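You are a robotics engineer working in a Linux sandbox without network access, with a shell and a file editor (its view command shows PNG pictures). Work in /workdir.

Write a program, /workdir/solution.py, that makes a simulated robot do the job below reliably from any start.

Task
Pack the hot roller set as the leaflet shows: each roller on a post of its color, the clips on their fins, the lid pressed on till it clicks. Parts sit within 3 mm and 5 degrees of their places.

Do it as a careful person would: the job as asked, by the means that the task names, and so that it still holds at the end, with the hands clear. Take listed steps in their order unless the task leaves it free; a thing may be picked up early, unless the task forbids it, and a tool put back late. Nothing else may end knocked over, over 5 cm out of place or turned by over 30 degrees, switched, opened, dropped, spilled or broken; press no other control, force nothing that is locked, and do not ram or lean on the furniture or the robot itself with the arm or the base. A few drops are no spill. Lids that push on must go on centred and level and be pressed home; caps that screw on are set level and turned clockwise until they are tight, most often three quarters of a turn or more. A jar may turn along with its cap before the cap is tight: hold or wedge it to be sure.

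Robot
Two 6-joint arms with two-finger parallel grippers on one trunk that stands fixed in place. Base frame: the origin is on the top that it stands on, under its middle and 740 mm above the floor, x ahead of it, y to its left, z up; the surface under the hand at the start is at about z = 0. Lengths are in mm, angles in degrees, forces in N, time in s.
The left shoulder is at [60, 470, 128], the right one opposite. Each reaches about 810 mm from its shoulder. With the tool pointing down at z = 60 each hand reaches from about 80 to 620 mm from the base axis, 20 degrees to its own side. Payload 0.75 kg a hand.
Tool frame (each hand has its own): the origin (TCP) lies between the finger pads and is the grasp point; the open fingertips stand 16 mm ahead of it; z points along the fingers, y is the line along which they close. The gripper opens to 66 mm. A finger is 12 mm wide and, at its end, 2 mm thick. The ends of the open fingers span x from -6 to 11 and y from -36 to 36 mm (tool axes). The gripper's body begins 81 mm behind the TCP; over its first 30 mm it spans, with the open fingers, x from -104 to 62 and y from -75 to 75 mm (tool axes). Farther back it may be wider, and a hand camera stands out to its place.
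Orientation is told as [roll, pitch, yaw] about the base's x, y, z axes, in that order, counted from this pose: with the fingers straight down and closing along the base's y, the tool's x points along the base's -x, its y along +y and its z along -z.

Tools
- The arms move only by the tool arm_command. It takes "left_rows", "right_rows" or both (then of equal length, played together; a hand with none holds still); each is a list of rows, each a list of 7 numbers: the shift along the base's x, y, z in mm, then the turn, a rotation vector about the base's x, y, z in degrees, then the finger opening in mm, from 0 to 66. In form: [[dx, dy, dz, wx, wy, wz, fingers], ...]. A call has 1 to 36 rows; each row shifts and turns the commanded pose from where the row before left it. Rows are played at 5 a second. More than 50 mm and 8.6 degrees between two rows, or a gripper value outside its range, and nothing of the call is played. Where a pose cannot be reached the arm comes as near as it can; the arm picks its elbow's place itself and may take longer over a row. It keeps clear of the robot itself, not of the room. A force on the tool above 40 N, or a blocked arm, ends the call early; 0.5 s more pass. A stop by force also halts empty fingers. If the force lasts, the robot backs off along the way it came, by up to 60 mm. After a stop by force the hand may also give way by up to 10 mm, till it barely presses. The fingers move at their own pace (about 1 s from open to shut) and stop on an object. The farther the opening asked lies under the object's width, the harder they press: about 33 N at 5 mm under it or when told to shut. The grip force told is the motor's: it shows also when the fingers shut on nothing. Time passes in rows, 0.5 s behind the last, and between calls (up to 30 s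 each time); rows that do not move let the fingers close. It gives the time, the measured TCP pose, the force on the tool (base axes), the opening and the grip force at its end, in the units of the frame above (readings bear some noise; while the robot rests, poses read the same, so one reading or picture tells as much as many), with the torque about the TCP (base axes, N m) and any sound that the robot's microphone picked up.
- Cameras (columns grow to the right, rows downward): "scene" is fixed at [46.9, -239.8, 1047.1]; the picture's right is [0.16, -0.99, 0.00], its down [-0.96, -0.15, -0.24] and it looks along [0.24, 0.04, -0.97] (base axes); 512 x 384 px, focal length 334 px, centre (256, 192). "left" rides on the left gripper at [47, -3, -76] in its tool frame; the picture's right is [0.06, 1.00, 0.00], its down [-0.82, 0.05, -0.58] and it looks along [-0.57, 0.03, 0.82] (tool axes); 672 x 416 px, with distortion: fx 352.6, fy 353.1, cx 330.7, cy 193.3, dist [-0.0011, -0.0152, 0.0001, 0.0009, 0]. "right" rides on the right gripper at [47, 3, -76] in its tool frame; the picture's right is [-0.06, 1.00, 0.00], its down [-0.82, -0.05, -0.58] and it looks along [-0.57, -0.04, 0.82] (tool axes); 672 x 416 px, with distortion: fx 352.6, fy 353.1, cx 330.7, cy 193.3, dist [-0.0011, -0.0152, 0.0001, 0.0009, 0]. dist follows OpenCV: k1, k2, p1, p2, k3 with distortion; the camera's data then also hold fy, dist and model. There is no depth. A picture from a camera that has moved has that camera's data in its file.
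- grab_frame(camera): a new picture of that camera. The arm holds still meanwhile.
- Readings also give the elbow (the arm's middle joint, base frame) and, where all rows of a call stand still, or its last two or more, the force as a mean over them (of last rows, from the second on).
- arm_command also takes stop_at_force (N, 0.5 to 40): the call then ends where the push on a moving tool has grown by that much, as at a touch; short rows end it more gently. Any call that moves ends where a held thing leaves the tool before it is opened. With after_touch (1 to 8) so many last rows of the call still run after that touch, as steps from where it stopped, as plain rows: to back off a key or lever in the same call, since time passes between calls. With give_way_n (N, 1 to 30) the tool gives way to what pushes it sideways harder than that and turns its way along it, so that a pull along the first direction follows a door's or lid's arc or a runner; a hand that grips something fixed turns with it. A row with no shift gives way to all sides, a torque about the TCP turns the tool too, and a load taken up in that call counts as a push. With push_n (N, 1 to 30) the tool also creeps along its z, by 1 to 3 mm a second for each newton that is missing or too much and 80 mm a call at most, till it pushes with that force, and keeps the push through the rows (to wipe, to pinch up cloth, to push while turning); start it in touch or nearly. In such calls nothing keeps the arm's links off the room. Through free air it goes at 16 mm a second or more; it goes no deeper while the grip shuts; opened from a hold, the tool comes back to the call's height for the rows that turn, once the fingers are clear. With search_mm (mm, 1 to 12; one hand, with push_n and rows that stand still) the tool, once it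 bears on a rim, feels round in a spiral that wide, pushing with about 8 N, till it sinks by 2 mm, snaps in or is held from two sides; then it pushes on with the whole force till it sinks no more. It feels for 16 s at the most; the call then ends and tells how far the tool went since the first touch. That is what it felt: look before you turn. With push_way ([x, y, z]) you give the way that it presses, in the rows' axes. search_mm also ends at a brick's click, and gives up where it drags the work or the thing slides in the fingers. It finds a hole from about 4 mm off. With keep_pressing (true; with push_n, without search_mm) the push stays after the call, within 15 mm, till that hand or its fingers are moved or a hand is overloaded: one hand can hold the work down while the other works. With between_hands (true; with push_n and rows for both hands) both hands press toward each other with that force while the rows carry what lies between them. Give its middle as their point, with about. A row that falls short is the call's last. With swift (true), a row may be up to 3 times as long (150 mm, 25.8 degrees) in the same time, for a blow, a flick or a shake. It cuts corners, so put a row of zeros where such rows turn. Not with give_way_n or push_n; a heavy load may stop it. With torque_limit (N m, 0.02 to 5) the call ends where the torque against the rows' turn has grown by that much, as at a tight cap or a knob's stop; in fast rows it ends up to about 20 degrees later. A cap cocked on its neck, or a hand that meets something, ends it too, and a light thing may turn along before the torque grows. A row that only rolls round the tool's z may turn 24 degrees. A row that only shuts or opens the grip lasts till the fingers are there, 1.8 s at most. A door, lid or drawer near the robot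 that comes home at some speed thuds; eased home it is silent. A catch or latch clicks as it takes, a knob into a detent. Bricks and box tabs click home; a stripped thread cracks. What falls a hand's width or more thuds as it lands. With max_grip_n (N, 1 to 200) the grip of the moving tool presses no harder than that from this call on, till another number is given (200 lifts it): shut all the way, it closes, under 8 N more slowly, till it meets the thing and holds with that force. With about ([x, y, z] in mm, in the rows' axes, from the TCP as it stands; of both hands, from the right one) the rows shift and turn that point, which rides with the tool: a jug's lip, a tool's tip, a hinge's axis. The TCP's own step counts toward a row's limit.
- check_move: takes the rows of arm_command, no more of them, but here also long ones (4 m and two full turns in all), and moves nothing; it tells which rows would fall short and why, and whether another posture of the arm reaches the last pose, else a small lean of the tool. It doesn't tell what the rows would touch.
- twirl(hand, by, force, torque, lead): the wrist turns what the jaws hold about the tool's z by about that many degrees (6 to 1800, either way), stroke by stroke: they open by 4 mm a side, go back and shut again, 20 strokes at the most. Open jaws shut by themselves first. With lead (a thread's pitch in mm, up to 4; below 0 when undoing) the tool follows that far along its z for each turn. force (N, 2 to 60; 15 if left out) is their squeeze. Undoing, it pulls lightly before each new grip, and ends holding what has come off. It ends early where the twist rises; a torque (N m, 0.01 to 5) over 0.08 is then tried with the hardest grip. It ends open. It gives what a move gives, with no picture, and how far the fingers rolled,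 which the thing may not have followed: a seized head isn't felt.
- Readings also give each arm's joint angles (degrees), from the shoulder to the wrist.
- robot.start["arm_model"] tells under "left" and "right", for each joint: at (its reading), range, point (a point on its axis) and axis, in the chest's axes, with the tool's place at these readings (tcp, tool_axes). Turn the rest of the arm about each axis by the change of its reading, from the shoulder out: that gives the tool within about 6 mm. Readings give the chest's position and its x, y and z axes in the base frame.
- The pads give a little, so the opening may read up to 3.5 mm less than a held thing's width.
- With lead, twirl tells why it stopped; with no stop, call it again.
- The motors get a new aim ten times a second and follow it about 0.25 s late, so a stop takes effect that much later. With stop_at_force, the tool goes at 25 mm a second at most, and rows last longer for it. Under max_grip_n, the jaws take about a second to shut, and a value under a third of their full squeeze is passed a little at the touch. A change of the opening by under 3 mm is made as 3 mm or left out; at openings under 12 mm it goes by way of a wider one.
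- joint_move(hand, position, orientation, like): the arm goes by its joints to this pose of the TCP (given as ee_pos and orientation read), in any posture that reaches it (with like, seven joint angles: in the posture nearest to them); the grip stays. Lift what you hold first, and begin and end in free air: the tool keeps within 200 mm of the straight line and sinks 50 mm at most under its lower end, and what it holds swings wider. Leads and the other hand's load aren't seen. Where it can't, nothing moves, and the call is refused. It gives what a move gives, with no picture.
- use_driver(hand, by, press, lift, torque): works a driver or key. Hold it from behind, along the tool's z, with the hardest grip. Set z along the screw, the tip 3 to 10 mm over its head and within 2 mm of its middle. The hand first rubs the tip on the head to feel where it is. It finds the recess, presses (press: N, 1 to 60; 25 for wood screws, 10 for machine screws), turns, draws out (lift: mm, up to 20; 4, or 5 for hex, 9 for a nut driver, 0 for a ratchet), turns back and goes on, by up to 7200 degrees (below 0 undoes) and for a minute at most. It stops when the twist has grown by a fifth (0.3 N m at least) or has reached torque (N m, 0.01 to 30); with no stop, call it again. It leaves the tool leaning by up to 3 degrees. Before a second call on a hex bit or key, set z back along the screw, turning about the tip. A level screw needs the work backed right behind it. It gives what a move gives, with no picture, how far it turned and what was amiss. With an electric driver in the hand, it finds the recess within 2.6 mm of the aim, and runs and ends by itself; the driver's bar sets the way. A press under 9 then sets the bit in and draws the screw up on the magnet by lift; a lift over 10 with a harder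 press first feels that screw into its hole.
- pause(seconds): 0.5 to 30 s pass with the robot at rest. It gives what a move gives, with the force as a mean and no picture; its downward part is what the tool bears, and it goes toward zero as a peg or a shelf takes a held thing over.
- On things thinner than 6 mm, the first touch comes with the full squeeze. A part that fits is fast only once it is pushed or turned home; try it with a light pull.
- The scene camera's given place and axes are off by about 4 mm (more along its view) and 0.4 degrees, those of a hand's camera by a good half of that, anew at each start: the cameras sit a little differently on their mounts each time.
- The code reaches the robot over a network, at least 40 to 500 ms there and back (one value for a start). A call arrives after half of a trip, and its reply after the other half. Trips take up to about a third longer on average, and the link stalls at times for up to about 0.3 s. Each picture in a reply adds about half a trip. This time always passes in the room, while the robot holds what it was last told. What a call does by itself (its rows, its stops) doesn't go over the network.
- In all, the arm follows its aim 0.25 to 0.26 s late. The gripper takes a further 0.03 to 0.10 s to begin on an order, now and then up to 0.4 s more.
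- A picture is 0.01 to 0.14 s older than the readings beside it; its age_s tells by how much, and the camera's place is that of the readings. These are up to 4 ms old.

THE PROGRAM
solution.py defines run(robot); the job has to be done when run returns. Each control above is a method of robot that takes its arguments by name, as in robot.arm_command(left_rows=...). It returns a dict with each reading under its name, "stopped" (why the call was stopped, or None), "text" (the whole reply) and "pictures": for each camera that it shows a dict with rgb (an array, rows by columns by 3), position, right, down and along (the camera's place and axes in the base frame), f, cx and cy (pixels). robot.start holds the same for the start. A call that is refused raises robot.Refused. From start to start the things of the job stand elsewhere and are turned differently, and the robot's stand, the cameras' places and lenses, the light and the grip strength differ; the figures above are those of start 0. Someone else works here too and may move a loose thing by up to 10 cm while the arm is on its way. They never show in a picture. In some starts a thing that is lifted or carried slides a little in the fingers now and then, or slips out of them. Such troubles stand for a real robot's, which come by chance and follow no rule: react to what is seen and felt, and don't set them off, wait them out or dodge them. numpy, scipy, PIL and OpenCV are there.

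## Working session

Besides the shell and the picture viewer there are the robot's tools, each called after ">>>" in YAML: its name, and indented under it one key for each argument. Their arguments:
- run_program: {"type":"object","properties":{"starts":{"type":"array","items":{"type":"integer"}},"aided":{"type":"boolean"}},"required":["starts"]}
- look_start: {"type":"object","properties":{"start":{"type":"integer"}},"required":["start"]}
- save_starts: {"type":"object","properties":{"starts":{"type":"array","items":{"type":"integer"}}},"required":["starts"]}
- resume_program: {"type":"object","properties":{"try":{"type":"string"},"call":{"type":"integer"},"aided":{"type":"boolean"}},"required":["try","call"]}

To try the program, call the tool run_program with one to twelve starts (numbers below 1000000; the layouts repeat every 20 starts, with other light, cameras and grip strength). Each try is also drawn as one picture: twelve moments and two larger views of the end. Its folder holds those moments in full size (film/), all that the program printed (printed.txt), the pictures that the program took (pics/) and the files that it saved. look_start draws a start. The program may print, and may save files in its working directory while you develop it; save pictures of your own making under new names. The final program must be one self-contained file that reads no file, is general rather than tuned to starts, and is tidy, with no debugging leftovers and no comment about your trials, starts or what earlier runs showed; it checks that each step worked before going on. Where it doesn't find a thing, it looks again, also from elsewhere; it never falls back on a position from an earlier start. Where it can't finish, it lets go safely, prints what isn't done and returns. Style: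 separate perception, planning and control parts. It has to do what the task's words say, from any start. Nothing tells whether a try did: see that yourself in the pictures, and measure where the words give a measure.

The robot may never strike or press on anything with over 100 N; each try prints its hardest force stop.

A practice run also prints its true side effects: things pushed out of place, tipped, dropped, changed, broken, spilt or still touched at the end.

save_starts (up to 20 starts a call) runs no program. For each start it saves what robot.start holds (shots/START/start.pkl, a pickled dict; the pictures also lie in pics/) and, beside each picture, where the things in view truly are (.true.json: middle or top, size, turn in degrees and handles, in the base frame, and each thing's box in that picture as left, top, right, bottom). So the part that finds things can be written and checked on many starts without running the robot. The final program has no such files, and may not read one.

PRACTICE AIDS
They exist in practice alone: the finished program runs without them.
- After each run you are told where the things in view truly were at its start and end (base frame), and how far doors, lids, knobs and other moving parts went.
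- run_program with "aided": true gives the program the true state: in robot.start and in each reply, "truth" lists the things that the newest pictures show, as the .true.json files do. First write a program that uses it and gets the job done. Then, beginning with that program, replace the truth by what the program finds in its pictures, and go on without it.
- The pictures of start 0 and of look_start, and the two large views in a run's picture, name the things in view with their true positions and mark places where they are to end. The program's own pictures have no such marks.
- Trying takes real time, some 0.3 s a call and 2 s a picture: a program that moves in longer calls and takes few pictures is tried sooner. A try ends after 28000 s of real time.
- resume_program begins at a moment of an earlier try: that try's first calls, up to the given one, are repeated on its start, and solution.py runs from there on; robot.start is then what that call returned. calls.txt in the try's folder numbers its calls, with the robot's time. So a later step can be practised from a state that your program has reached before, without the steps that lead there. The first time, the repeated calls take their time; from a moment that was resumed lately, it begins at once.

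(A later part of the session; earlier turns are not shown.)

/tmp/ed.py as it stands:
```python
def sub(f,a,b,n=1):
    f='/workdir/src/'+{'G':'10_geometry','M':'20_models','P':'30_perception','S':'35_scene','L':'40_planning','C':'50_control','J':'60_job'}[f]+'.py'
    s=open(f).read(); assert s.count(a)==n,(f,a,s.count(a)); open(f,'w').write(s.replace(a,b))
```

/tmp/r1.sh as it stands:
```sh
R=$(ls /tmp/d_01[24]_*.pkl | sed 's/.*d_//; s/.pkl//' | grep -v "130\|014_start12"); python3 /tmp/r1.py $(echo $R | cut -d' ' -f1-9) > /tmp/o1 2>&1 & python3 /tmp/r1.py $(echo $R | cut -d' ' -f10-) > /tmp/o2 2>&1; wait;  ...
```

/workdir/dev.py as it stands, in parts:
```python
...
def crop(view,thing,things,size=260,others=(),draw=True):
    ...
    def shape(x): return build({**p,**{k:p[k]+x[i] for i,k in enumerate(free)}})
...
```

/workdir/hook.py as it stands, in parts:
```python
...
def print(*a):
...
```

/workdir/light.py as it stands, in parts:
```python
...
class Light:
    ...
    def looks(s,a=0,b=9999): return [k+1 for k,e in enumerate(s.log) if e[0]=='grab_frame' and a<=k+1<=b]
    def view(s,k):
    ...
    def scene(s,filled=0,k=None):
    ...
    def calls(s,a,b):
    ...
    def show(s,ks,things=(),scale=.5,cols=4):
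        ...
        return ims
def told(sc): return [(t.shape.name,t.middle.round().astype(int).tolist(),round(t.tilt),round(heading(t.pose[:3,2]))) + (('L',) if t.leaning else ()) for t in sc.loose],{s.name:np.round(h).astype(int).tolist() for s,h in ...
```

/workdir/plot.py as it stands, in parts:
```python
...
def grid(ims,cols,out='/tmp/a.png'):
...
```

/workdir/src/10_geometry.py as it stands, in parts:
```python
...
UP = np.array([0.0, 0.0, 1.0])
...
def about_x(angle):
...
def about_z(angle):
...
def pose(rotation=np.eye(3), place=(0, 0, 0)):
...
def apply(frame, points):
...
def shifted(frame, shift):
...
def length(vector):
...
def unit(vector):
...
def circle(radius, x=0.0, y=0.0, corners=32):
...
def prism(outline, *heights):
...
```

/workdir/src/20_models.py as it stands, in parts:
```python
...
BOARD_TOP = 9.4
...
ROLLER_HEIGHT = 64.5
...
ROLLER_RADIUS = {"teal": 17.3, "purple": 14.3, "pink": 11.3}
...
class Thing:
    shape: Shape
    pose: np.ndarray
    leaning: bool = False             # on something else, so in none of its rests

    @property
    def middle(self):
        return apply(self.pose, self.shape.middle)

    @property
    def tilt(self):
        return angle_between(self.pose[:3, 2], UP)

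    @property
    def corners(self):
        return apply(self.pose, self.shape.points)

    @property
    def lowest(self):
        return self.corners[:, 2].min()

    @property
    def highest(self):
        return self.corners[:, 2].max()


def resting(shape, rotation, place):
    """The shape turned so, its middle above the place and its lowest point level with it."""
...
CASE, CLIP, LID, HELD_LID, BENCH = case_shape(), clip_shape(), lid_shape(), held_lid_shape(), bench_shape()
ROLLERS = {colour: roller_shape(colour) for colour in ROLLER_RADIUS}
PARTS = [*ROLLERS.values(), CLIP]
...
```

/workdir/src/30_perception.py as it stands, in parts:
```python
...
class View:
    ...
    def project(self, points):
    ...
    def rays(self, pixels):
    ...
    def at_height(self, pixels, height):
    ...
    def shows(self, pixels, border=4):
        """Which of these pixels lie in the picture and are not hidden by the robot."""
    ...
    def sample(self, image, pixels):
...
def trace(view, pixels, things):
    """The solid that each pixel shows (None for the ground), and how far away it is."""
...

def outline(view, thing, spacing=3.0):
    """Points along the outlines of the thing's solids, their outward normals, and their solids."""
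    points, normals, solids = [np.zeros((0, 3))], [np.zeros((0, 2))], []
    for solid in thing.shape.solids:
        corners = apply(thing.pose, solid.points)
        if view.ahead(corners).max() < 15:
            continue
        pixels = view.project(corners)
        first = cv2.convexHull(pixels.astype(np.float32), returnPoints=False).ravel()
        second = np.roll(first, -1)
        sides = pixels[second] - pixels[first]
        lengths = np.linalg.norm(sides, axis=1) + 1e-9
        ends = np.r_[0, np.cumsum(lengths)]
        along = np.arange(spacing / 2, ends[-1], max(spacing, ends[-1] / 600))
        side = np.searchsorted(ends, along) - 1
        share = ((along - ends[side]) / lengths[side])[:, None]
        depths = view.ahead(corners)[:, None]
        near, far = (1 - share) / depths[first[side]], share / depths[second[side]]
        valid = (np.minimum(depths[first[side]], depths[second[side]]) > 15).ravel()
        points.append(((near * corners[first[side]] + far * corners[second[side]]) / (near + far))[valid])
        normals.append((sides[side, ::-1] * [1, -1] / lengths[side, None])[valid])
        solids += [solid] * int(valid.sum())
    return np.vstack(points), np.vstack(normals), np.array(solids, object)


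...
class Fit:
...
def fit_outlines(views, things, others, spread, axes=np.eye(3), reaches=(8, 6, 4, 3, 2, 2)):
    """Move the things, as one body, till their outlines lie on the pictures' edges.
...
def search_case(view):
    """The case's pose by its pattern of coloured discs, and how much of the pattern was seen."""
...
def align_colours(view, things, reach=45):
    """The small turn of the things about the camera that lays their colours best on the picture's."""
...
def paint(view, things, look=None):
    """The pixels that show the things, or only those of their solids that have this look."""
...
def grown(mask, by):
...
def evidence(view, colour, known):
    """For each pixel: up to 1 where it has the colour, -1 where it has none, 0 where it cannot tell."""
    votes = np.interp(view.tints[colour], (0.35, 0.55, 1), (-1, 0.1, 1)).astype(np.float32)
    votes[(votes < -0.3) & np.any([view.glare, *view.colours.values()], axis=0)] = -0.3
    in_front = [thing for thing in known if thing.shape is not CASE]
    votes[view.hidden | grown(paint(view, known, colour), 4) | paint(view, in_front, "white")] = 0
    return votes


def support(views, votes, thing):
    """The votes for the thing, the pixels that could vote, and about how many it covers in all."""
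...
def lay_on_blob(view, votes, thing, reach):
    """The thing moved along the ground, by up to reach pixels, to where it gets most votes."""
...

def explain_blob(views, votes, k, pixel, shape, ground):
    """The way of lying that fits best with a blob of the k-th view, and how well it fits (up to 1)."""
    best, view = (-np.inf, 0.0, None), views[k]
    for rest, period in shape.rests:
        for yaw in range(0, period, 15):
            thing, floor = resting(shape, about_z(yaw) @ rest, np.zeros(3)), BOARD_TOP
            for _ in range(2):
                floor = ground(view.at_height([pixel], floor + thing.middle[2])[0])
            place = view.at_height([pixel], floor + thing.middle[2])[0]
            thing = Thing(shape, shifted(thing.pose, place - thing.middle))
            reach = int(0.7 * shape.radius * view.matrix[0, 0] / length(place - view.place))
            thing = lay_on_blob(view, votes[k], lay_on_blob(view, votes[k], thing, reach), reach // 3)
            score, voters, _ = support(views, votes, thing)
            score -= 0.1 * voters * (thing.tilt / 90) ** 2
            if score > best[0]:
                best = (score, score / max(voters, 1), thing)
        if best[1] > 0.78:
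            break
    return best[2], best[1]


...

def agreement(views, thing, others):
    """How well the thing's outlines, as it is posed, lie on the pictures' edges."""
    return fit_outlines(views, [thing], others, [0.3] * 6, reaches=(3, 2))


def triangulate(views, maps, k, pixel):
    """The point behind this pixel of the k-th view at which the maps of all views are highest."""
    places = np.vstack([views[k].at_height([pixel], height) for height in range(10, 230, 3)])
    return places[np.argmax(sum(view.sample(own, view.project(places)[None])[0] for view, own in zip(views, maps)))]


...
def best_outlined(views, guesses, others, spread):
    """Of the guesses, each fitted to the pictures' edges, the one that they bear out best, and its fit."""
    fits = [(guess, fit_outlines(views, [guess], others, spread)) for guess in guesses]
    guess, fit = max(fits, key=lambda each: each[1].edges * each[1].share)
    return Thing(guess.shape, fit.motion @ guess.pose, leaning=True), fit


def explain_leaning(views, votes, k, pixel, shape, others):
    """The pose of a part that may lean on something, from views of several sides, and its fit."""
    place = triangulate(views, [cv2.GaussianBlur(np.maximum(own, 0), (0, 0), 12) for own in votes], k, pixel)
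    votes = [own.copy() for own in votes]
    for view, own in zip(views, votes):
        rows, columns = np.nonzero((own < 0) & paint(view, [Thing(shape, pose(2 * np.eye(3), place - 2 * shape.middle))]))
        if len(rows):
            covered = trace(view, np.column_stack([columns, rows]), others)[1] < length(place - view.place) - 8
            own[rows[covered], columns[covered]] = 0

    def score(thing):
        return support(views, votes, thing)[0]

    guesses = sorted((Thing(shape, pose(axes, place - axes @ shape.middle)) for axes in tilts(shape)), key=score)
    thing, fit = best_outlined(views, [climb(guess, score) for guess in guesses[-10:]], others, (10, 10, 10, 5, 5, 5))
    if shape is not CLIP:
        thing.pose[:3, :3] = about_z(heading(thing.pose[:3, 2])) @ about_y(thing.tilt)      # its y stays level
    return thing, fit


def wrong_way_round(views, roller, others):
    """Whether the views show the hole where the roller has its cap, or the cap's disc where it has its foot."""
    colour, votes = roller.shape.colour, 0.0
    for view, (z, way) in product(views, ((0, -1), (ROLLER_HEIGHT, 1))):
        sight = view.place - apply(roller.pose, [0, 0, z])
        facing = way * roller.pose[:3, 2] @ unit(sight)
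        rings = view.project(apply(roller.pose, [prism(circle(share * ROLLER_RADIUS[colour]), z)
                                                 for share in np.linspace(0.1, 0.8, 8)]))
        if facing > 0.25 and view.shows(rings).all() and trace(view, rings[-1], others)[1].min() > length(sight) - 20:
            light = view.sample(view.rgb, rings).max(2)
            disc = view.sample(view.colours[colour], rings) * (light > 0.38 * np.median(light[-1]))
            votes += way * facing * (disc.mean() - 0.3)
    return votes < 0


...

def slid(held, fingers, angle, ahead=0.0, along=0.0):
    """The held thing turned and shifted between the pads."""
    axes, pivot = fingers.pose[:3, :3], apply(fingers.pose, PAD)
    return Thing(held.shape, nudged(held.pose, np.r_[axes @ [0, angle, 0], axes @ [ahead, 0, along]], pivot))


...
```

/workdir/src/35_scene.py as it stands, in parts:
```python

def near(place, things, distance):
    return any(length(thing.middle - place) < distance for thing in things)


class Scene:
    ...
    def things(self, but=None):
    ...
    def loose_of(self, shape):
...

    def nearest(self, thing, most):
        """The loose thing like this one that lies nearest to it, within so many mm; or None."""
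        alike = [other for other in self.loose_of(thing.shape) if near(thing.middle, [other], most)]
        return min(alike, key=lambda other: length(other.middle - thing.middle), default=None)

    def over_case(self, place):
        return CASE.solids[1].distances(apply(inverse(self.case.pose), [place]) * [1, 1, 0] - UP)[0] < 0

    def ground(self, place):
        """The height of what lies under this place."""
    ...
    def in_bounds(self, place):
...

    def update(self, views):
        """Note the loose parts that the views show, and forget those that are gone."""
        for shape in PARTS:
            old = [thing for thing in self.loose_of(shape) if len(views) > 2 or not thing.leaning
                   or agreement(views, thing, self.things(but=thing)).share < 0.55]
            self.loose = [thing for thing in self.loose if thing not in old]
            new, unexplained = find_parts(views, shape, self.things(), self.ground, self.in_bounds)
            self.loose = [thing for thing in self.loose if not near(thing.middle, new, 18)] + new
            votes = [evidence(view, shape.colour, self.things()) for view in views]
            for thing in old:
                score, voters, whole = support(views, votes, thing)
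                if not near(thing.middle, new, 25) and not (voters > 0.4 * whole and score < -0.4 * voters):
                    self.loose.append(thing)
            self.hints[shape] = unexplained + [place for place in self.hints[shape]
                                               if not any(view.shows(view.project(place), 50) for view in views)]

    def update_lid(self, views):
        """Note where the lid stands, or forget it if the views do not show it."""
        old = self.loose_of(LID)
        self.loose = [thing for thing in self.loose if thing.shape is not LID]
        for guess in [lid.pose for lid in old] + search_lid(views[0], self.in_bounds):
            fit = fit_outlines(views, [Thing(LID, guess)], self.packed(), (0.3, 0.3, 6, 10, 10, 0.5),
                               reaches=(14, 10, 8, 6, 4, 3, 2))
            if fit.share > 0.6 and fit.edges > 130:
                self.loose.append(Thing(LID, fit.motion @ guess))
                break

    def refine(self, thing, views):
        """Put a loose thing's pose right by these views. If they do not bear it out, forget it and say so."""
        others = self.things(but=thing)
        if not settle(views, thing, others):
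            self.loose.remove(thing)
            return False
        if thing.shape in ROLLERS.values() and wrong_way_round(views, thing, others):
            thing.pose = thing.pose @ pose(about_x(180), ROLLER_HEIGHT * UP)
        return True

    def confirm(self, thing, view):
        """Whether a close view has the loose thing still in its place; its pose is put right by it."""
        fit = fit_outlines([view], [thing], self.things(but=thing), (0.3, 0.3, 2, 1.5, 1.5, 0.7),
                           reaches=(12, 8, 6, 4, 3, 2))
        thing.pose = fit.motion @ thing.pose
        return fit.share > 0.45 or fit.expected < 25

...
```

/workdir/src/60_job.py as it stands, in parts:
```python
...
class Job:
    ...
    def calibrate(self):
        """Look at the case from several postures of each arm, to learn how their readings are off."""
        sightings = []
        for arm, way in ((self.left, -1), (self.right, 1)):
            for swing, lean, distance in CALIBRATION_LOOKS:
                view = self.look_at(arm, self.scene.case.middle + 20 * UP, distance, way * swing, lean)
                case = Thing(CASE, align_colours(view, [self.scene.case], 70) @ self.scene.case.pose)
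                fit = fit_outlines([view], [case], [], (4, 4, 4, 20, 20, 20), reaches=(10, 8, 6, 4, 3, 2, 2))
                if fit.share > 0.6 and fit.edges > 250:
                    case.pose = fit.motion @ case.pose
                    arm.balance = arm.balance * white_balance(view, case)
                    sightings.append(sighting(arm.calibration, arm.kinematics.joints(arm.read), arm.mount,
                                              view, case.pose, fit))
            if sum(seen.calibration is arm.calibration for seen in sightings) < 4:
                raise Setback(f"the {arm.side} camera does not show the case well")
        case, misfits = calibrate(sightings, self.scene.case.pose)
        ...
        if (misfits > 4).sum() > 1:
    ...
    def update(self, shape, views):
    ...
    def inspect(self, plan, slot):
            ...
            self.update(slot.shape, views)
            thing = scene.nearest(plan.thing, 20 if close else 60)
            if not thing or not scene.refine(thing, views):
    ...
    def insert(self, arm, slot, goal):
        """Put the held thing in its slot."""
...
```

```bash
cd /workdir && cat > /tmp/e6.py <<'EOF'
exec(open('/tmp/ed.py').read())
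sub('P','''    fits = [(guess, fit_outlines(views, [guess], others, spread)) for guess in guesses]
    guess, fit = max(fits, key=lambda each: each[1].edges * each[1].share)
    return Thing(guess.shape, fit.motion @ guess.pose, leaning=True), fit
''','''    fits = [(guess, fit_outlines(views, [guess], others, spread, reaches=(10, 8, 6, 4, 3, 2, 2))) for guess in guesses]
    guess, fit = max(fits, key=lambda each: each[1].edges * each[1].share)
    return Thing(guess.shape, fit.motion @ guess.pose), fit
''')
sub('P','''    return thing, fit


def wrong_way''','''    thing.leaning = True
    return thing, fit


def wrong_way''')
sub('J','''                case = Thing(CASE, align_colours(view, [self.scene.case], 70) @ self.scene.case.pose)
                fit = fit_outlines([view], [case], [], (4, 4, 4, 20, 20, 20), reaches=(10, 8, 6, 4, 3, 2, 2))
                if fit.share > 0.6 and fit.edges > 250:
                    case.pose = fit.motion @ case.pose
''','''                case, fit = sight_case(view, self.scene.case.pose)
                if fit.share > 0.6 and fit.edges > 250:
''')
sub('P','''def triangulate(''','''def sight_case(view, expected):
    """The case as this one view has it, however far off the camera's pose may be, and its fit."""
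    starts = [start for start in (search_case(view)[0], expected) if start is not None]
    guesses = [Thing(CASE, align_colours(view, [Thing(CASE, start)], 70) @ start) for start in starts]
    return best_outlined([view], guesses, [], (4, 4, 4, 20, 20, 20))


def triangulate(''')
EOF
python3 /tmp/e6.py; cat > /tmp/q5.py <<'EOF'
exec(open('/workdir/light.py').read())
l=Light('018_start146'); l.calls(345,392); l.show([k for k in l.looks(345,392)][:12])
EOF
python3 /tmp/q5.py | sed 's/  */ /g' | grep -v look
```

```text
345 r 6 tcp [ 412. -292. 42.] lean 0 q [26 27 95 3 57 0] w 20.6 []
346 r 11 tcp [ 412. -291. 30.] lean 0 q [26 28 95 3 56 0] w 20.6 stopped in row 8 (right hand): the force on the to []
347 r 2 tcp [ 410. -292. 30.] lean 1 q [27 28 95 3 56 0] w 42.6 []
348 r 5 tcp [ 409. -293. 78.] lean 1 q [27 24 91 3 65 1] w 42.6 []
349 r 8 tcp [ 341. -325. 157.] lean 25 q [ 27 -10 117 3 47 3] w 65.5 []
351 r 5 tcp [ 386. -304. 91.] lean 30 q [ 26 3 121 4 25 -3] w 65.5 []
353 r 8 tcp [ 411. -291. 155.] lean 1 q [27 19 83 2 77 1] w 65.5 []
354 r 5 tcp [ 413. -290. 67.] lean 1 q [27 25 92 2 61 0] w 42.6 []
356 r 1 tcp [ 413. -292. 60.] lean 1 q [27 25 93 2 60 0] w 42.6 []
357 r 7 tcp [ 413. -291. 38.] lean 1 q [27 27 95 2 57 0] w 42.6 []
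358 r 4 tcp [ 412. -291. 31.] lean 1 q [27 28 95 1 56 1] w 42.6 []
359 r 2 tcp [ 413. -291. 30.] lean 1 q [27 28 95 1 55 1] w 20.6 []
360 r 6 tcp [ 405. -294. 169.] lean 1 q [26 18 82 3 80 0] w 20.6 []
362 r 4 tcp [ 415. -289. 108.] lean 0 q [27 22 88 3 69 0] w 20.6 []
363 r 4 tcp [ 412. -291. 59.] lean 0 q [27 25 93 3 60 1] w 20.6 []
365 r 6 tcp [ 414. -291. 41.] lean 0 q [26 27 94 3 58 0] w 20.6 []
366 r 10 tcp [ 413. -291. 30.] lean 0 q [27 28 95 3 56 0] w 20.6 stopped in row 7 (right hand): the force on the to []
367 r 2 tcp [ 411. -292. 30.] lean 1 q [27 28 95 3 57 0] w 42.6 []
368 r 5 tcp [ 410. -292. 79.] lean 1 q [27 24 91 3 65 1] w 42.6 []
369 r 8 tcp [ 342. -329. 157.] lean 24 q [ 26 -10 118 3 47 2] w 66.1 []
371 r 5 tcp [ 387. -303. 91.] lean 30 q [ 24 3 120 12 26 -9] w 66.1 []
373 r 8 tcp [ 410. -289. 155.] lean 1 q [27 19 83 2 77 1] w 66.1 []
374 r 5 tcp [ 413. -287. 67.] lean 0 q [27 25 92 3 62 0] w 42.9 []
376 r 1 tcp [ 412. -290. 60.] lean 0 q [27 26 93 3 61 0] w 42.9 []
377 r 7 tcp [ 411. -289. 38.] lean 0 q [27 27 95 2 57 1] w 42.9 []
378 r 4 tcp [ 412. -289. 31.] lean 0 q [27 28 95 2 56 1] w 42.9 []
379 r 2 tcp [ 411. -290. 29.] lean 0 q [27 28 95 2 56 1] w 20.6 []
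380 r 6 tcp [ 406. -296. 169.] lean 0 q [26 17 82 3 79 0] w 20.6 []
382 r 4 tcp [ 414. -290. 104.] lean 0 q [27 22 88 3 69 0] w 20.6 []
383 r 4 tcp [ 411. -292. 59.] lean 0 q [27 25 94 3 60 0] w 20.6 []
385 r 6 tcp [ 412. -291. 40.] lean 0 q [27 27 95 3 57 1] w 20.6 []
386 r 10 tcp [ 413. -291. 29.] lean 0 q [27 28 95 3 55 1] w 20.6 stopped in row 8 (right hand): the force on the to []
387 r 2 tcp [ 413. -291. 29.] lean 0 q [27 28 95 3 55 1] w 42.6 []
388 r 5 tcp [ 412. -292. 76.] lean 0 q [26 24 92 3 63 1] w 42.6 []
389 r 8 tcp [ 340. -326. 158.] lean 25 q [ 27 -11 118 3 47 3] w 65.5 []
391 r 5 tcp [ 389. -306. 91.] lean 30 q [ 25 3 120 9 25 -6] w 65.5 []
```

View /tmp/a.png

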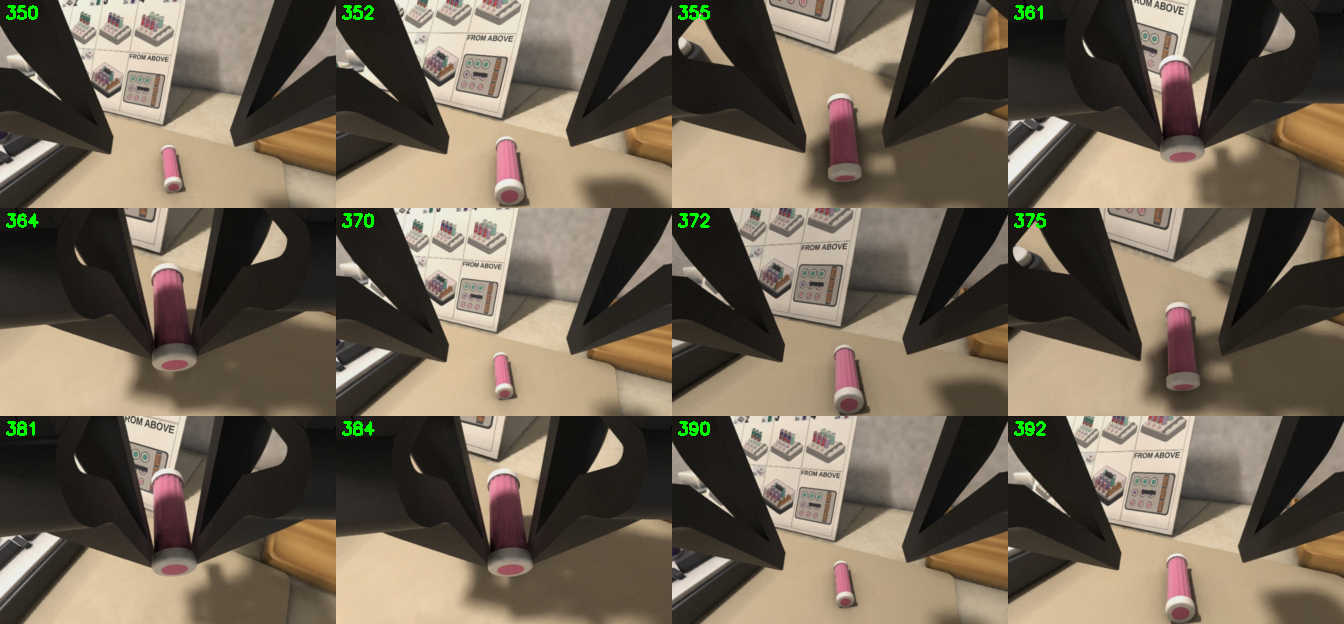

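```bash
cd /workdir && python3 - <<'EOF'
import json,glob
for n in range(20):
    for f in glob.glob(f'shots/{n}/pics/*.true.json'):
        t=[t for t in json.load(open(f))['things'] if 'leaflet' in t['name']]
        if t: print(n,{k:v for k,v in t[0].items() if k in('centre','size','yaw')}); break
EOF
cat > /tmp/q5.py <<'EOF'
exec(open('/workdir/light.py').read())
l=Light('018_start142'); l.calls(178,194); ims=l.show(l.looks(176,183)[-2:]+l.looks(702,730)[:6],cols=0)
l=Light('018_start152'); l.calls(510,517); l.calls(597,604); ims+=l.show(l.looks(108,114)[-2:]+l.looks(597,604)[:2],cols=0)
l=Light('018_start148'); l.calls(182,187)
grid(ims,4)
EOF
python3 /tmp/q5.py | sed 's/  */ /g' | grep -v look
```

```text
0 {'centre': [636.0, -59.0, 133.0], 'size': [420.0, 193.0, 265.0], 'yaw': -89.0}
1 {'centre': [643.0, -20.0, 133.0], 'size': [420.0, 193.0, 265.0], 'yaw': -91.0}
2 {'centre': [641.0, 22.0, 133.0], 'size': [420.0, 193.0, 265.0], 'yaw': -90.0}
3 {'centre': [645.0, -31.0, 133.0], 'size': [420.0, 193.0, 265.0], 'yaw': -89.0}
4 {'centre': [640.0, 50.0, 133.0], 'size': [420.0, 193.0, 265.0], 'yaw': -90.0}
8 {'centre': [638.0, 65.0, 133.0], 'size': [420.0, 193.0, 265.0], 'yaw': -88.0}
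17 {'centre': [645.0, 138.0, 133.0], 'size': [420.0, 193.0, 265.0], 'yaw': -88.0}
19 {'centre': [634.0, -2.0, 133.0], 'size': [420.0, 193.0, 265.0], 'yaw': -90.0}
179 l 13 tcp [299. 471. 260.] lean 0 q [ -1 -11 95 4 95 2] w 66.0 []
180 r 18 tcp [129. 36. 156.] lean 24 q [ 92 40 56 -25 79 84] w 66.0 []
182 r 6 tcp [ 97. 53. 164.] lean 33 q [ 98 48 44 -34 90 92] w 66.0 ["right hand out of reach, approached as far as the arm can: row 3 (row 3: the arm would meet the robot's body; short by 15.0 mm and 4.0 degrees)"]
183 r 19 tcp [ 303. -470. 262.] lean 0 q [ 1 -9 94 -1 95 1] w 66.0 []
184 l 14 tcp [230. 62. 171.] lean 15 q [-68 40 50 4 104 2] w 66.0 []
186 l 11 tcp [271. 112. 157.] lean 10 q [-56 21 81 -6 74 77] w 66.0 []
188 l 18 tcp [164. 69. 155.] lean 10 q [-81 21 81 13 74 -73] w 66.0 []
190 l 14 tcp [299. 473. 256.] lean 0 q [ -1 -11 96 4 94 2] w 66.0 []
191 r 18 tcp [131. 37. 154.] lean 24 q [ 92 40 57 -26 78 84] w 66.0 []
193 r 6 tcp [ 95. 52. 166.] lean 33 q [ 99 47 44 -34 90 92] w 66.0 ["right hand out of reach, approached as far as the arm can: row 3 (row 3: the arm would meet the robot's body; short by 14.0 mm and 4.0 degrees)"]
194 r 19 tcp [ 299. -467. 265.] lean 1 q [ 1 -10 94 -2 95 2] w 66.0 []
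510 r 2 tcp [313. -8. 112.] lean 18 q [65 35 70 -9 59 23] w 30.0 []
511 r 5 tcp [313. -9. 156.] lean 18 q [65 34 63 -9 67 22] w 30.0 []
512 r 9 tcp [315. -80. 203.] lean 15 q [ 54 24 69 8 76 -39] w 66.0 []
514 r 8 tcp [ 222. -268. 156.] lean 25 q [ 34 -6 114 24 77 -104] w 66.0 []
516 r 32 tcp [ 60. -95. 166.] lean 42 q [100 39 60 -21 118 136] w 66.0 ["right hand out of reach, approached as far as the arm can: row 29 (row 29: the arm would meet the robot's body; short by 12.0 mm and 7.0 degrees)"]
517 r 19 tcp [ 257. -339. 156.] lean 25 q [ 24 -26 129 14 57 -37] w 66.0 []
597 r 11 tcp [ 93. -206. 153.] lean 10 q [ 91 -7 113 -11 72 83] w 66.0 []
599 r 19 tcp [ 202. -243. 155.] lean 10 q [ 52 -6 112 9 73 -82] w 66.0 []
601 r 4 tcp [ 223. -269. 157.] lean 25 q [ 33 -6 114 24 77 -104] w 66.0 []
603 r 32 tcp [ 59. -92. 165.] lean 42 q [100 40 59 -21 119 138] w 66.0 ["right hand out of reach, approached as far as the arm can: row 29 (row 29: the arm would meet the robot's body; short by 10.0 mm and 6.0 degrees)"]
604 r 19 tcp [ 162. -186. 156.] lean 20 q [71 15 91 -2 94 1] w 66.0 []
182 l 5 tcp [215. 186. 305.] lean 0 q [-62 6 70 1 103 4] w 66.1 []
184 l 7 tcp [151. 96. 169.] lean 5 q [-77 14 88 2 73 4] w 66.1 []
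186 l 14 tcp [ 41. 44. 180.] lean 23 q [-103 29 67 23 92 -84] w 66.1 ["left hand out of reach, approached as far as the arm can: row 11 (row 11: the arm would meet the robot's body; short by 12.0 mm and 6.0 degrees)"]
187 l 12 tcp [153. 52. 166.] lean 15 q [-78 36 57 2 101 4] w 66.1 []
```

View /tmp/a.png

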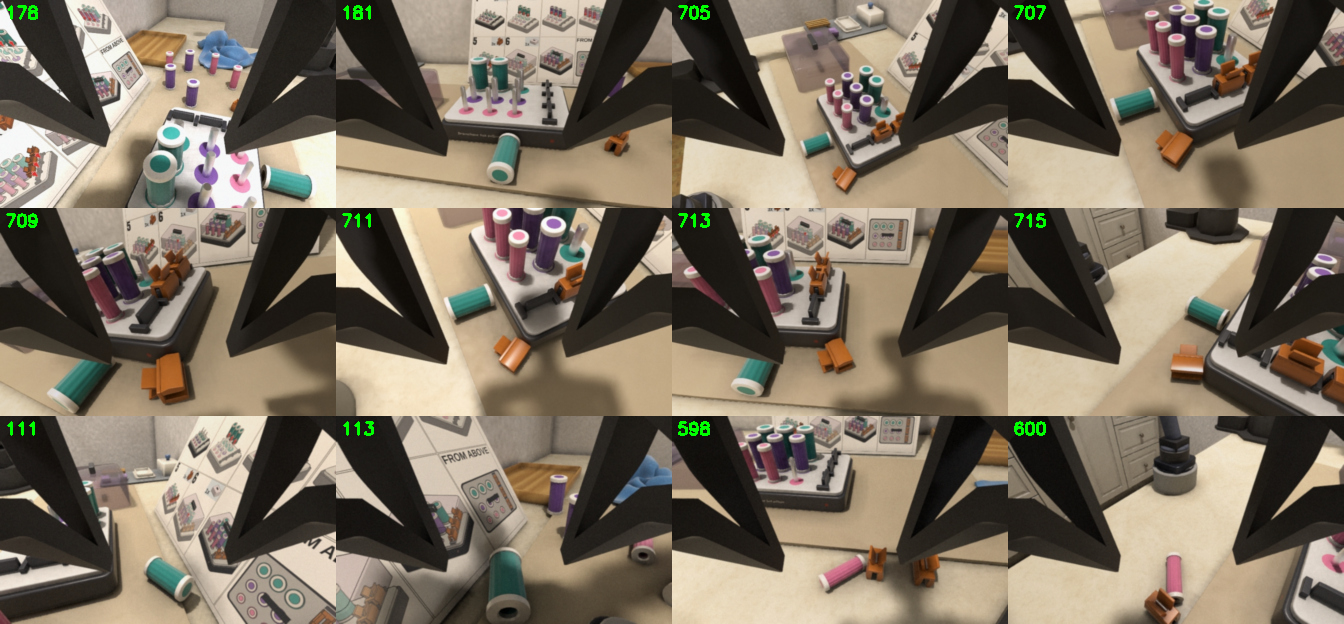

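```bash
cd /workdir && cat > /tmp/q5.py <<'EOF'
exec(open('/workdir/light.py').read())
l=Light('018_start141'); ims=l.show(l.looks(556,610)[:2]+l.looks(596,640)[:6],cols=0)
l=Light('018_start149'); ims+=l.show(l.looks(184,230)[:4]+l.looks(768,800)[:4],cols=0)
l=Light('018_start152'); ims+=l.show(l.looks(796,830)[:4],cols=0)
grid(ims,4)
EOF
python3 /tmp/q5.py | sed 's/  */ /g' | grep -v look
```

```text
(no output)
```

View /tmp/a.png

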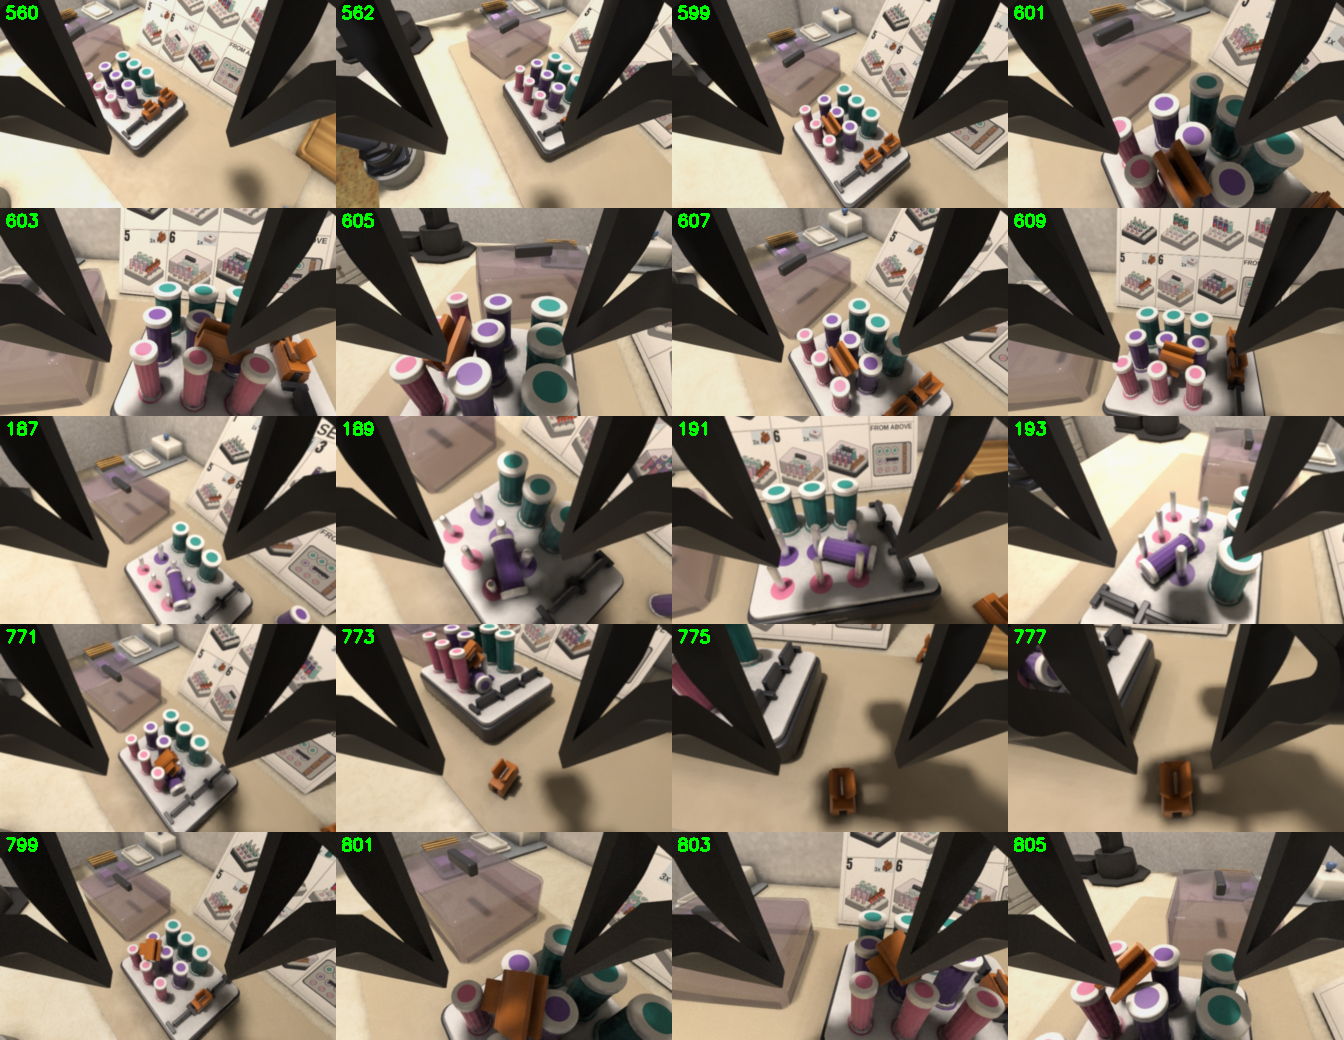

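```bash
cd /workdir && cat > /tmp/e7.py <<'EOF'
exec(open('/tmp/ed.py').read())
sub('P','''    votes[view.hidden | grown(paint(view, known, colour), 4) | paint(view, in_front, "white")] = 0
''','''    votes[view.hidden | grown(paint(view, known, colour), 4) | (paint(view, in_front, "white") & (votes < 0.8))] = 0
''')
EOF
python3 /tmp/e7.py; cat > /tmp/q6.py <<'EOF'
exec(open('/workdir/light.py').read())
import time
_el=explain_leaning
def explain_leaning(*a):
    t,f=_el(*a); print('   leaning?',t.shape.name,t.middle.round(),round(t.tilt),f.edges,round(f.share,2)); TRIED.append(t); return t,f
ims=[]
for spec in sys.argv[1:]:
    n,filled,*sets=spec.split(':'); l=Light('018_start'+n)
    for ks in sets:
        ks=list(map(int,ks.split(','))); sc=l.scene(eval(filled)); vs=[l.view(k) for k in ks]; t0=time.time(); TRIED=[]; sc.update(vs)
        print(n,ks,round(time.time()-t0),*told(sc))
        for t in ([t for t in sc.loose if sc.over_case(t.middle)]+TRIED+sc.loose)[:1]: ims+=[crop(v,t,[t],200,others=sc.things(but=t)) for v in vs]
if ims: grid(ims,6)
EOF
python3 /tmp/q6.py 141:11:599:601,603,605:599,607,609 149:3:187:189,191,193 152:10:799:801,803,805 142:11:711,713,715:707:707,709 | sed 's/  */ /g'
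```

```text
141 [599] 0 [] {'clip': [[363, 39, 35]]}
 leaning? purple roller [396. 247. 79.] 112 46 0.26
 leaning? purple roller [412. 284. 79.] 129 54 0.31
 leaning? clip [335. -11. 108.] 163 157 0.68
141 [601, 603, 605] 12 [('clip', [335, -11, 108], 163, 77, 'L')] {'purple roller': [[409, 370, 35], [440, 356, 35]]}
 leaning? clip [334. -9. 106.] 162 160 0.91
141 [599, 607, 609] 5 [('clip', [334, -9, 106], 162, 92, 'L')] {}
149 [187] 0 [('purple roller', [468, -240, 41], 0, -173)] {'purple roller': [[337, -76, 35]]}
 leaning? purple roller [337. -85. 65.] 88 251 0.76
 leaning? purple roller [ 346. -178. 192.] 125 47 0.27
 leaning? purple roller [354. -97. 59.] 167 69 0.4
149 [189, 191, 193] 11 [('purple roller', [338, -83, 65], 93, 65), ('clip', [255, -245, 28], 0, 171)] {'purple roller': [[457, -231, 35], [390, -100, 35]]}
152 [799] 0 [] {'clip': [[363, 21, 35]]}
 leaning? purple roller [436. 379. 17.] 61 60 0.42
 leaning? clip [337. -31. 116.] 149 124 0.41
 leaning? clip [335. -30. 119.] 123 225 0.73
152 [801, 803, 805] 13 [('clip', [335, -30, 119], 123, 113, 'L')] {'purple roller': [[430, 311, 35]], 'clip': [[358, -10, 35]]}
 leaning? teal roller [230. 59. 24.] 90 282 0.83
 leaning? clip [251. -34. 19.] 92 176 0.76
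 leaning? clip [349. -59. 142.] 9 68 0.44
142 [711, 713, 715] 14 [('teal roller', [230, 59, 24], 90, 177), ('clip', [251, -34, 19], 92, 117)] {'clip': [[387, 62, 35]]}
142 [707] 0 [('teal roller', [231, 57, 26], 91, -2), ('clip', [254, -42, 28], 16, -69)] {'clip': [[241, -28, 35]]}
142 [707, 709] 1 [('teal roller', [229, 56, 28], 94, 2)] {'clip': [[242, -45, 35], [249, -45, 35]]}
```

View /tmp/a.png

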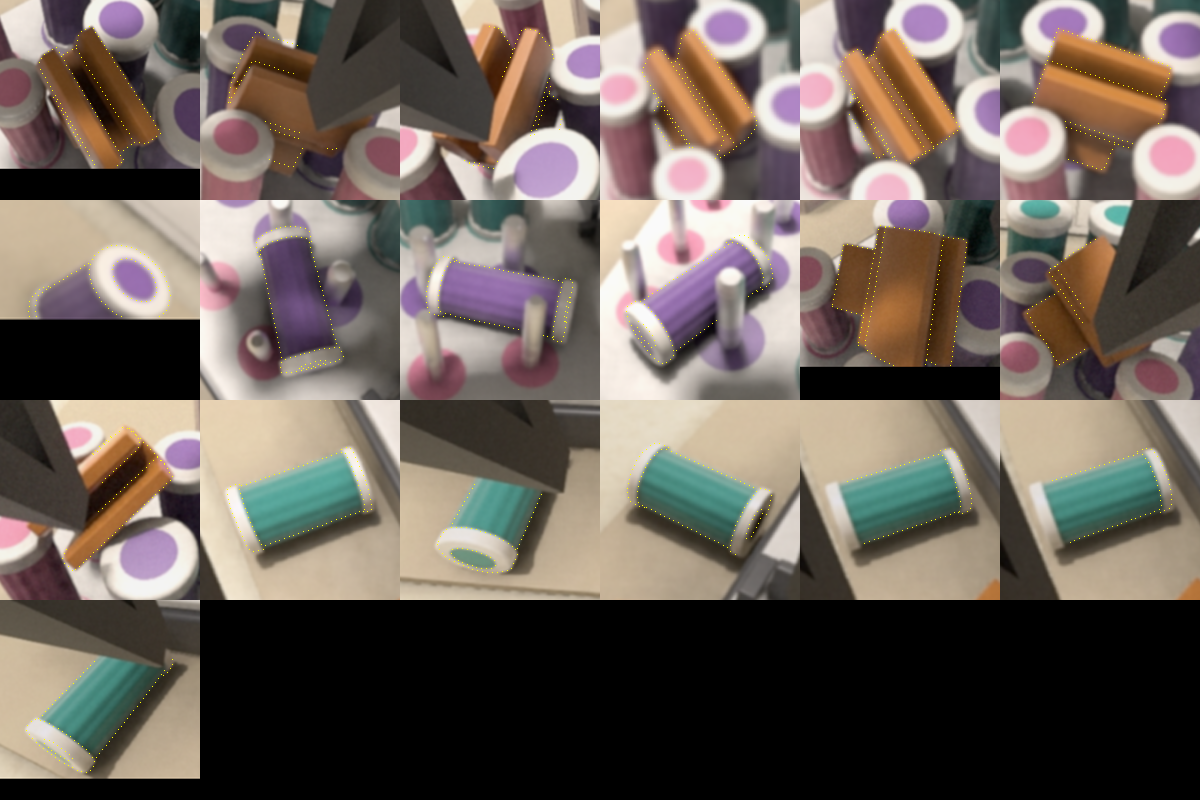

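```bash
cd /workdir && python3 - <<'EOF'
import re
exec(open('/tmp/ed.py').read())
f='/workdir/src/30_perception.py'; s=open(f).read()
a=s.index('def explain_blob('); b=s.index('def agreement(')
s=s[:a]+'''def rest_on_blob(views, votes, k, pixel, shape, rest, period, ground):
    """Of the poses in this rest, the one that best covers a blob of the k-th view."""
    view, things = views[k], []
    for yaw in range(0, period, 15):
        thing, floor = resting(shape, about_z(yaw) @ rest, np.zeros(3)), BOARD_TOP
        for _ in range(2):
            floor = ground(view.at_height([pixel], floor + thing.middle[2])[0])
        place = view.at_height([pixel], floor + thing.middle[2])[0]
        thing = Thing(shape, shifted(thing.pose, place - thing.middle))
        reach = int(0.7 * shape.radius * view.matrix[0, 0] / length(place - view.place))
        things.append(lay_on_blob(view, votes[k], lay_on_blob(view, votes[k], thing, reach), reach // 3))
    return max(things, key=lambda thing: support(views, votes, thing)[0])


def under_cap(view, pixel, shape, ground):
    """The upright roller whose cap shows at this pixel; from straight above, little else of it does."""
    floor = ground(view.at_height([pixel], BOARD_TOP + ROLLER_HEIGHT)[0])
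    return Thing(shape, pose(place=view.at_height([pixel], floor + ROLLER_HEIGHT)[0] - ROLLER_HEIGHT * UP))


def settle(views, thing, others):
    """Fit a loose thing's pose to its outlines. Gives the share of them that the views show."""
    tilt = 8 if thing.shape is CLIP else 5 if 45 < thing.tilt < 135 or thing.studied else 0.3
    fit = fit_outlines(views, [thing], others, (tilt, tilt, 10, 5, 5, 1.5))
    thing.pose = fit.motion @ thing.pose
    return fit.share * (fit.edges > 15)


def explain_resting(views, votes, k, pixel, shape, others, ground):
    """The part, in one of its rests, that a blob of the k-th view belongs to; or None."""
    best, most = None, 0.0
    for rest, period in shape.rests:
        thing = rest_on_blob(views, votes, k, pixel, shape, rest, period, ground)
        score, voters, whole = support(views, votes, thing)
        quality = score / max(voters, 1) - 0.1 * (thing.tilt / 90) ** 2
        if quality * voters > most and voters > 0.35 * whole:
            share = settle(views, thing, others)
            if share > max(0.75 - 0.5 * quality, 0.55) and share * quality * voters > most:
                best, most = thing, share * quality * voters
                if quality > 0.75 and share > 0.85:
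                    break
    if best or shape is CLIP:
        return best
    thing = under_cap(views[k], pixel, shape, ground)
    return thing if settle(views, thing, others) > 0.75 else None


'''+s[b:]
s=s.replace('''    return fit_outlines(views, [thing], others, [0.3] * 6, reaches=(3, 2))''','''    return fit_outlines(views, [thing], others, [1, 1, 1, 1.5, 1.5, 1.5], reaches=(5, 3, 2))''')
s=s.replace('''    thing.leaning = True
''','')
a=s.index('def wrong_way_round('); b=s.index('def slid(')
s=s[:a]+'''def cap_evidence(views, roller, others):
    """Above 0 if the views show a roller's cap and the hole in its foot where its pose has them, else below."""
    colour, votes = roller.shape.colour, 0.0
    for view, (z, way) in product(views, ((0, -1), (ROLLER_HEIGHT, 1))):
        sight = view.place - apply(roller.pose, [0, 0, z])
        facing = way * roller.pose[:3, 2] @ unit(sight)
        rings = view.project(apply(roller.pose, [prism(circle(share * ROLLER_RADIUS[colour]), z)
                                                 for share in np.linspace(0.1, 0.8, 8)]))
        if facing > 0.25 and view.shows(rings).all() and trace(view, rings[-1], others)[1].min() > length(sight) - 20:
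            light = view.sample(view.rgb, rings).max(2)
            disc = view.sample(view.colours[colour], rings) * (light > 0.38 * np.median(light[-1]))
            votes += way * facing * (disc.mean() - 0.3)
    return votes


def largest_blob(views, votes, in_bounds):
    """The view that has the largest patch of votes about a part's size, the patch's middle and its pixels; or None."""
    blobs = []
    for k, view in enumerate(views):
        patches = cv2.morphologyEx((votes[k] > 0.8).astype(np.uint8), cv2.MORPH_OPEN, np.ones((3, 3)))
        count, labels, stats, centres = cv2.connectedComponentsWithStats(patches)
        for label in range(1, count):
            place = view.at_height([centres[label]], 35)[0]
            distance = length(place - view.place)
            area = stats[label, 4] * (distance / view.matrix[0, 0]) ** 2
            if 70 < area < 9000 and stats[label, 4] > 25 and distance < 620 and in_bounds(place):
                blobs.append((stats[label, 4], k, centres[label], labels == label))
    return max(blobs, key=lambda blob: blob[0])[1:] if blobs else None


def find_parts(views, shape, known, ground, in_bounds):
    """The parts of this shape that the views show besides the known things, and the places where
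    their colour shows but no such part. Three views also show parts that lean on something."""
    found, unexplained, spent = [], [], [np.zeros_like(view.hidden) for view in views]
    for _ in range(8):
        others = known + found
        votes = [evidence(view, shape.colour, others) for view in views]
        blob = largest_blob(views, [own * ~used for own, used in zip(votes, spent)], in_bounds)
        if not blob:
            break
        k, pixel, patch = blob
        thing = explain_resting(views, votes, k, pixel, shape, others, ground)
        plain = agreement(views, thing, others) if thing and len(views) > 2 else Fit(np.eye(4), 0, 0, None)
        if len(views) > 2 and plain.share < 0.85 and len(unexplained) < 2:
            leaning, fit = explain_leaning(views, votes, k, pixel, shape, others)
            if fit.share > 0.6 and fit.edges > max(60, 1.12 * plain.edges):
                thing = leaning
        if thing:
            thing.studied = len(views) > 2
            found.append(thing)
        else:
            spent[k] |= patch
            unexplained.append(first_met(views[k], pixel, others))
    return found, unexplained


'''+s[b:]
s=s.replace('''def outline(view, thing''','''def first_met(view, pixel, things):
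    """About where a small thing is that shows at this pixel: just before the things, or on the ground."""
    depth = min(trace(view, [pixel], things)[1][0] - 30, length(view.at_height([pixel], 25)[0] - view.place))
    return view.place + depth * view.rays([pixel])[0]


def outline(view, thing''')
open(f,'w').write(s)
sub('M','''    leaning: bool = False             # on something else, so in none of its rests''','''    studied: bool = False             # from several sides, so that one view should not overrule its pose''')
f='/workdir/src/35_scene.py'; s=open(f).read()
a=s.index('    def update(self, views):'); b=s.index('    def update_lid(')
s=s[:a]+'''    def update(self, views):
        """Note the loose parts that the views show, and forget those that are gone."""
        for shape in PARTS:
            old = [thing for thing in self.loose_of(shape) if len(views) > 2 or not thing.studied
                   or agreement(views, thing, self.things(but=thing)).share < 0.55]
            self.loose = [thing for thing in self.loose if thing not in old]
            new, unexplained = find_parts(views, shape, self.things(), self.ground, self.in_bounds)
            self.loose = [thing for thing in self.loose if not nearest(thing, new, 18)] + new
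            for thing in new if shape is not CLIP else []:
                self.orient(thing, views, nearest(thing, old, 25))
            votes = [evidence(view, shape.colour, self.things()) for view in views]
            for thing in old:
                score, voters, whole = support(views, votes, thing)
                if not nearest(thing, new, 25) and not (voters > 0.4 * whole and score < -0.4 * voters):
                    self.loose.append(thing)
            self.hints[shape] = unexplained + [place for place in self.hints[shape]
                                               if not any(view.shows(view.project(place), 50) for view in views)]

    def orient(self, roller, views, before=None):
        """Tell a roller's cap from its foot by the views; where they are unclear, by what was thought before."""
        votes = cap_evidence(views, roller, self.things(but=roller))
        if votes + (0.04 * roller.pose[:3, 2] @ before.pose[:3, 2] if before else 0) < 0:
            roller.pose = roller.pose @ pose(about_x(180), ROLLER_HEIGHT * UP)

'''+s[b:]
a=s.index('    def refine('); b=s.index('    def confirm(')
s=s[:a]+'''    def refine(self, thing, views):
        """Put a loose thing's pose right by these views. If they do not bear it out, forget it and say so."""
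        if settle(views, thing, self.things(but=thing)) < 0.55:
            self.loose.remove(thing)
            self.hints[thing.shape].insert(0, thing.middle)
            return False
        if thing.shape in ROLLERS.values():
            self.orient(thing, views, thing)
        return True

'''+s[b:]
a=s.index('    def nearest(self'); b=s.index('    def over_case(')
s=s[:a]+s[b:]
s=s.replace('''def near(place, things, distance):
    return any(length(thing.middle - place) < distance for thing in things)
''','''def nearest(thing, others, most):
    """That one of the others which lies nearest to the thing, if it is within so many mm."""
    other = min(others, key=lambda other: length(other.middle - thing.middle), default=None)
    return other if other and length(other.middle - thing.middle) < most else None
''')
open(f,'w').write(s)
sub('J','scene.nearest(plan.thing, 20 if close else 60)','nearest(plan.thing, scene.loose_of(slot.shape), 20 if close else 60)')
EOF
sed -i 's/t\.leaning/t.studied/' light.py; sh /tmp/r1.sh; python3 /tmp/q6.py 149:3:189,191,193 142:11:711,713,715:707:707,709 | sed 's/  */ /g'
```

```text
012_start121 28 | 32 extra pink [ 392 -174 41] tilt 180 | 36 extra purple [ 503 -223 23] tilt 88
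012_start122 36 | 30 extra purple [ 484 -164 41] tilt 180 | 34 extra purple [401 -98 42] tilt 180 | 34 extra clip [ 245 -223 28] tilt 5 | 36 extra clip [ 247 -225 28] tilt 2
012_start123 42
012_start124 35 | 32 extra teal [ 511 -252 42] tilt 180 | 44 extra teal [ 391 -218 42] tilt 180
012_start125 25
012_start126 28 | 32 extra pink [ 309 -229 41] tilt 180 | 32 extra pink [ 482 -309 42] tilt 180 | 36 extra pink [ 309 -227 42] tilt 180
012_start127 31
012_start128 35 | 34 extra clip [ 248 -210 28] tilt 5 | 36 extra clip [ 248 -212 28] tilt 1 | 41 miss teal [ 368 -213 42] 147 | 43 extra clip [ 246 -207 28] tilt 2
012_start131 34 | 44 miss teal [ 300 -157 41] 38 | 44 extra teal [ 336 -168 43] tilt 1
014_start132 29 | 32 miss pink [ 311 -322 41] 94 | 32 extra pink [ 338 -225 41] tilt 180 | 32 extra pink [ 401 -292 41] tilt 180 | 34 extra pink [ 317 -321 41] tilt 180 | 36 extra pink [ 339 -224 42] tilt 180 | 36 extra pink [ 402 -291 41] tilt 180 | 36 extra pink [ 318 -320 41] tilt 180
014_start133 34
014_start134 33 | 30 extra pink [332 -89 41] tilt 180 | 32 extra pink [332 -89 41] tilt 180 | 34 extra purple [ 239 -234 42] tilt 0 | 44 extra pink [ 398 -154 42] tilt 180
014_start135 36 | 44 miss teal [ 544 -319 32] 211 | 44 miss pink [ 392 -230 41] 143
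014_start136 65 | 30 extra clip [ 208 -155 28] tilt 91 | 32 extra pink [ 484 -110 41] tilt 180 | 34 extra pink [ 307 -321 41] tilt 180 | 36 extra pink [ 485 -108 42] tilt 180 | 44 extra pink [ 484 -110 41] tilt 180 | 46 extra pink [ 500 -211 41] tilt 180 | 46 extra pink [ 306 -321 41] tilt 180 | 48 extra pink [ 484 -108 42] tilt 180 | 54 extra pink [ 484 -111 42] tilt 180 | 56 extra pink [ 485 -111 41] tilt 180
014_start137 33 | 34 extra teal [ 331 -156 42] tilt 180
014_start138 28 | 30 extra clip [ 165 -181 11] tilt 89 | 36 extra clip [ 163 -179 11] tilt 90
014_start139 35 | 36 miss clip [ 146 -187 19] 102 | 36 extra pink [ 322 -281 42] tilt 180
014_start140 30 | 36 extra pink [ 168 -366 11] tilt 92
 leaning? purple roller [337. -85. 65.] 88 251 0.76
 leaning? purple roller [ 346. -178. 192.] 125 47 0.27
 leaning? purple roller [354. -97. 59.] 167 69 0.4
149 [189, 191, 193] 11 [('purple roller', [338, -83, 65], 93, 65, 'L'), ('clip', [255, -245, 28], 0, 171, 'L')] {'purple roller': [[463, -236, 25], [329, -87, 102]]}
 leaning? teal roller [230. 59. 24.] 90 282 0.83
 leaning? clip [251. -34. 19.] 92 176 0.76
 leaning? clip [349. -59. 142.] 9 68 0.44
142 [711, 713, 715] 13 [('teal roller', [230, 59, 24], 90, 177, 'L'), ('clip', [251, -34, 19], 92, 117, 'L')] {'clip': [[372, 22, 71]]}
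142 [707] 0 [('teal roller', [231, 57, 26], 91, -2), ('clip', [250, -36, 21], 93, 118)] {}
142 [707, 709] 1 [('teal roller', [229, 56, 28], 94, 2), ('clip', [249, -34, 21], 91, 117)] {}
```

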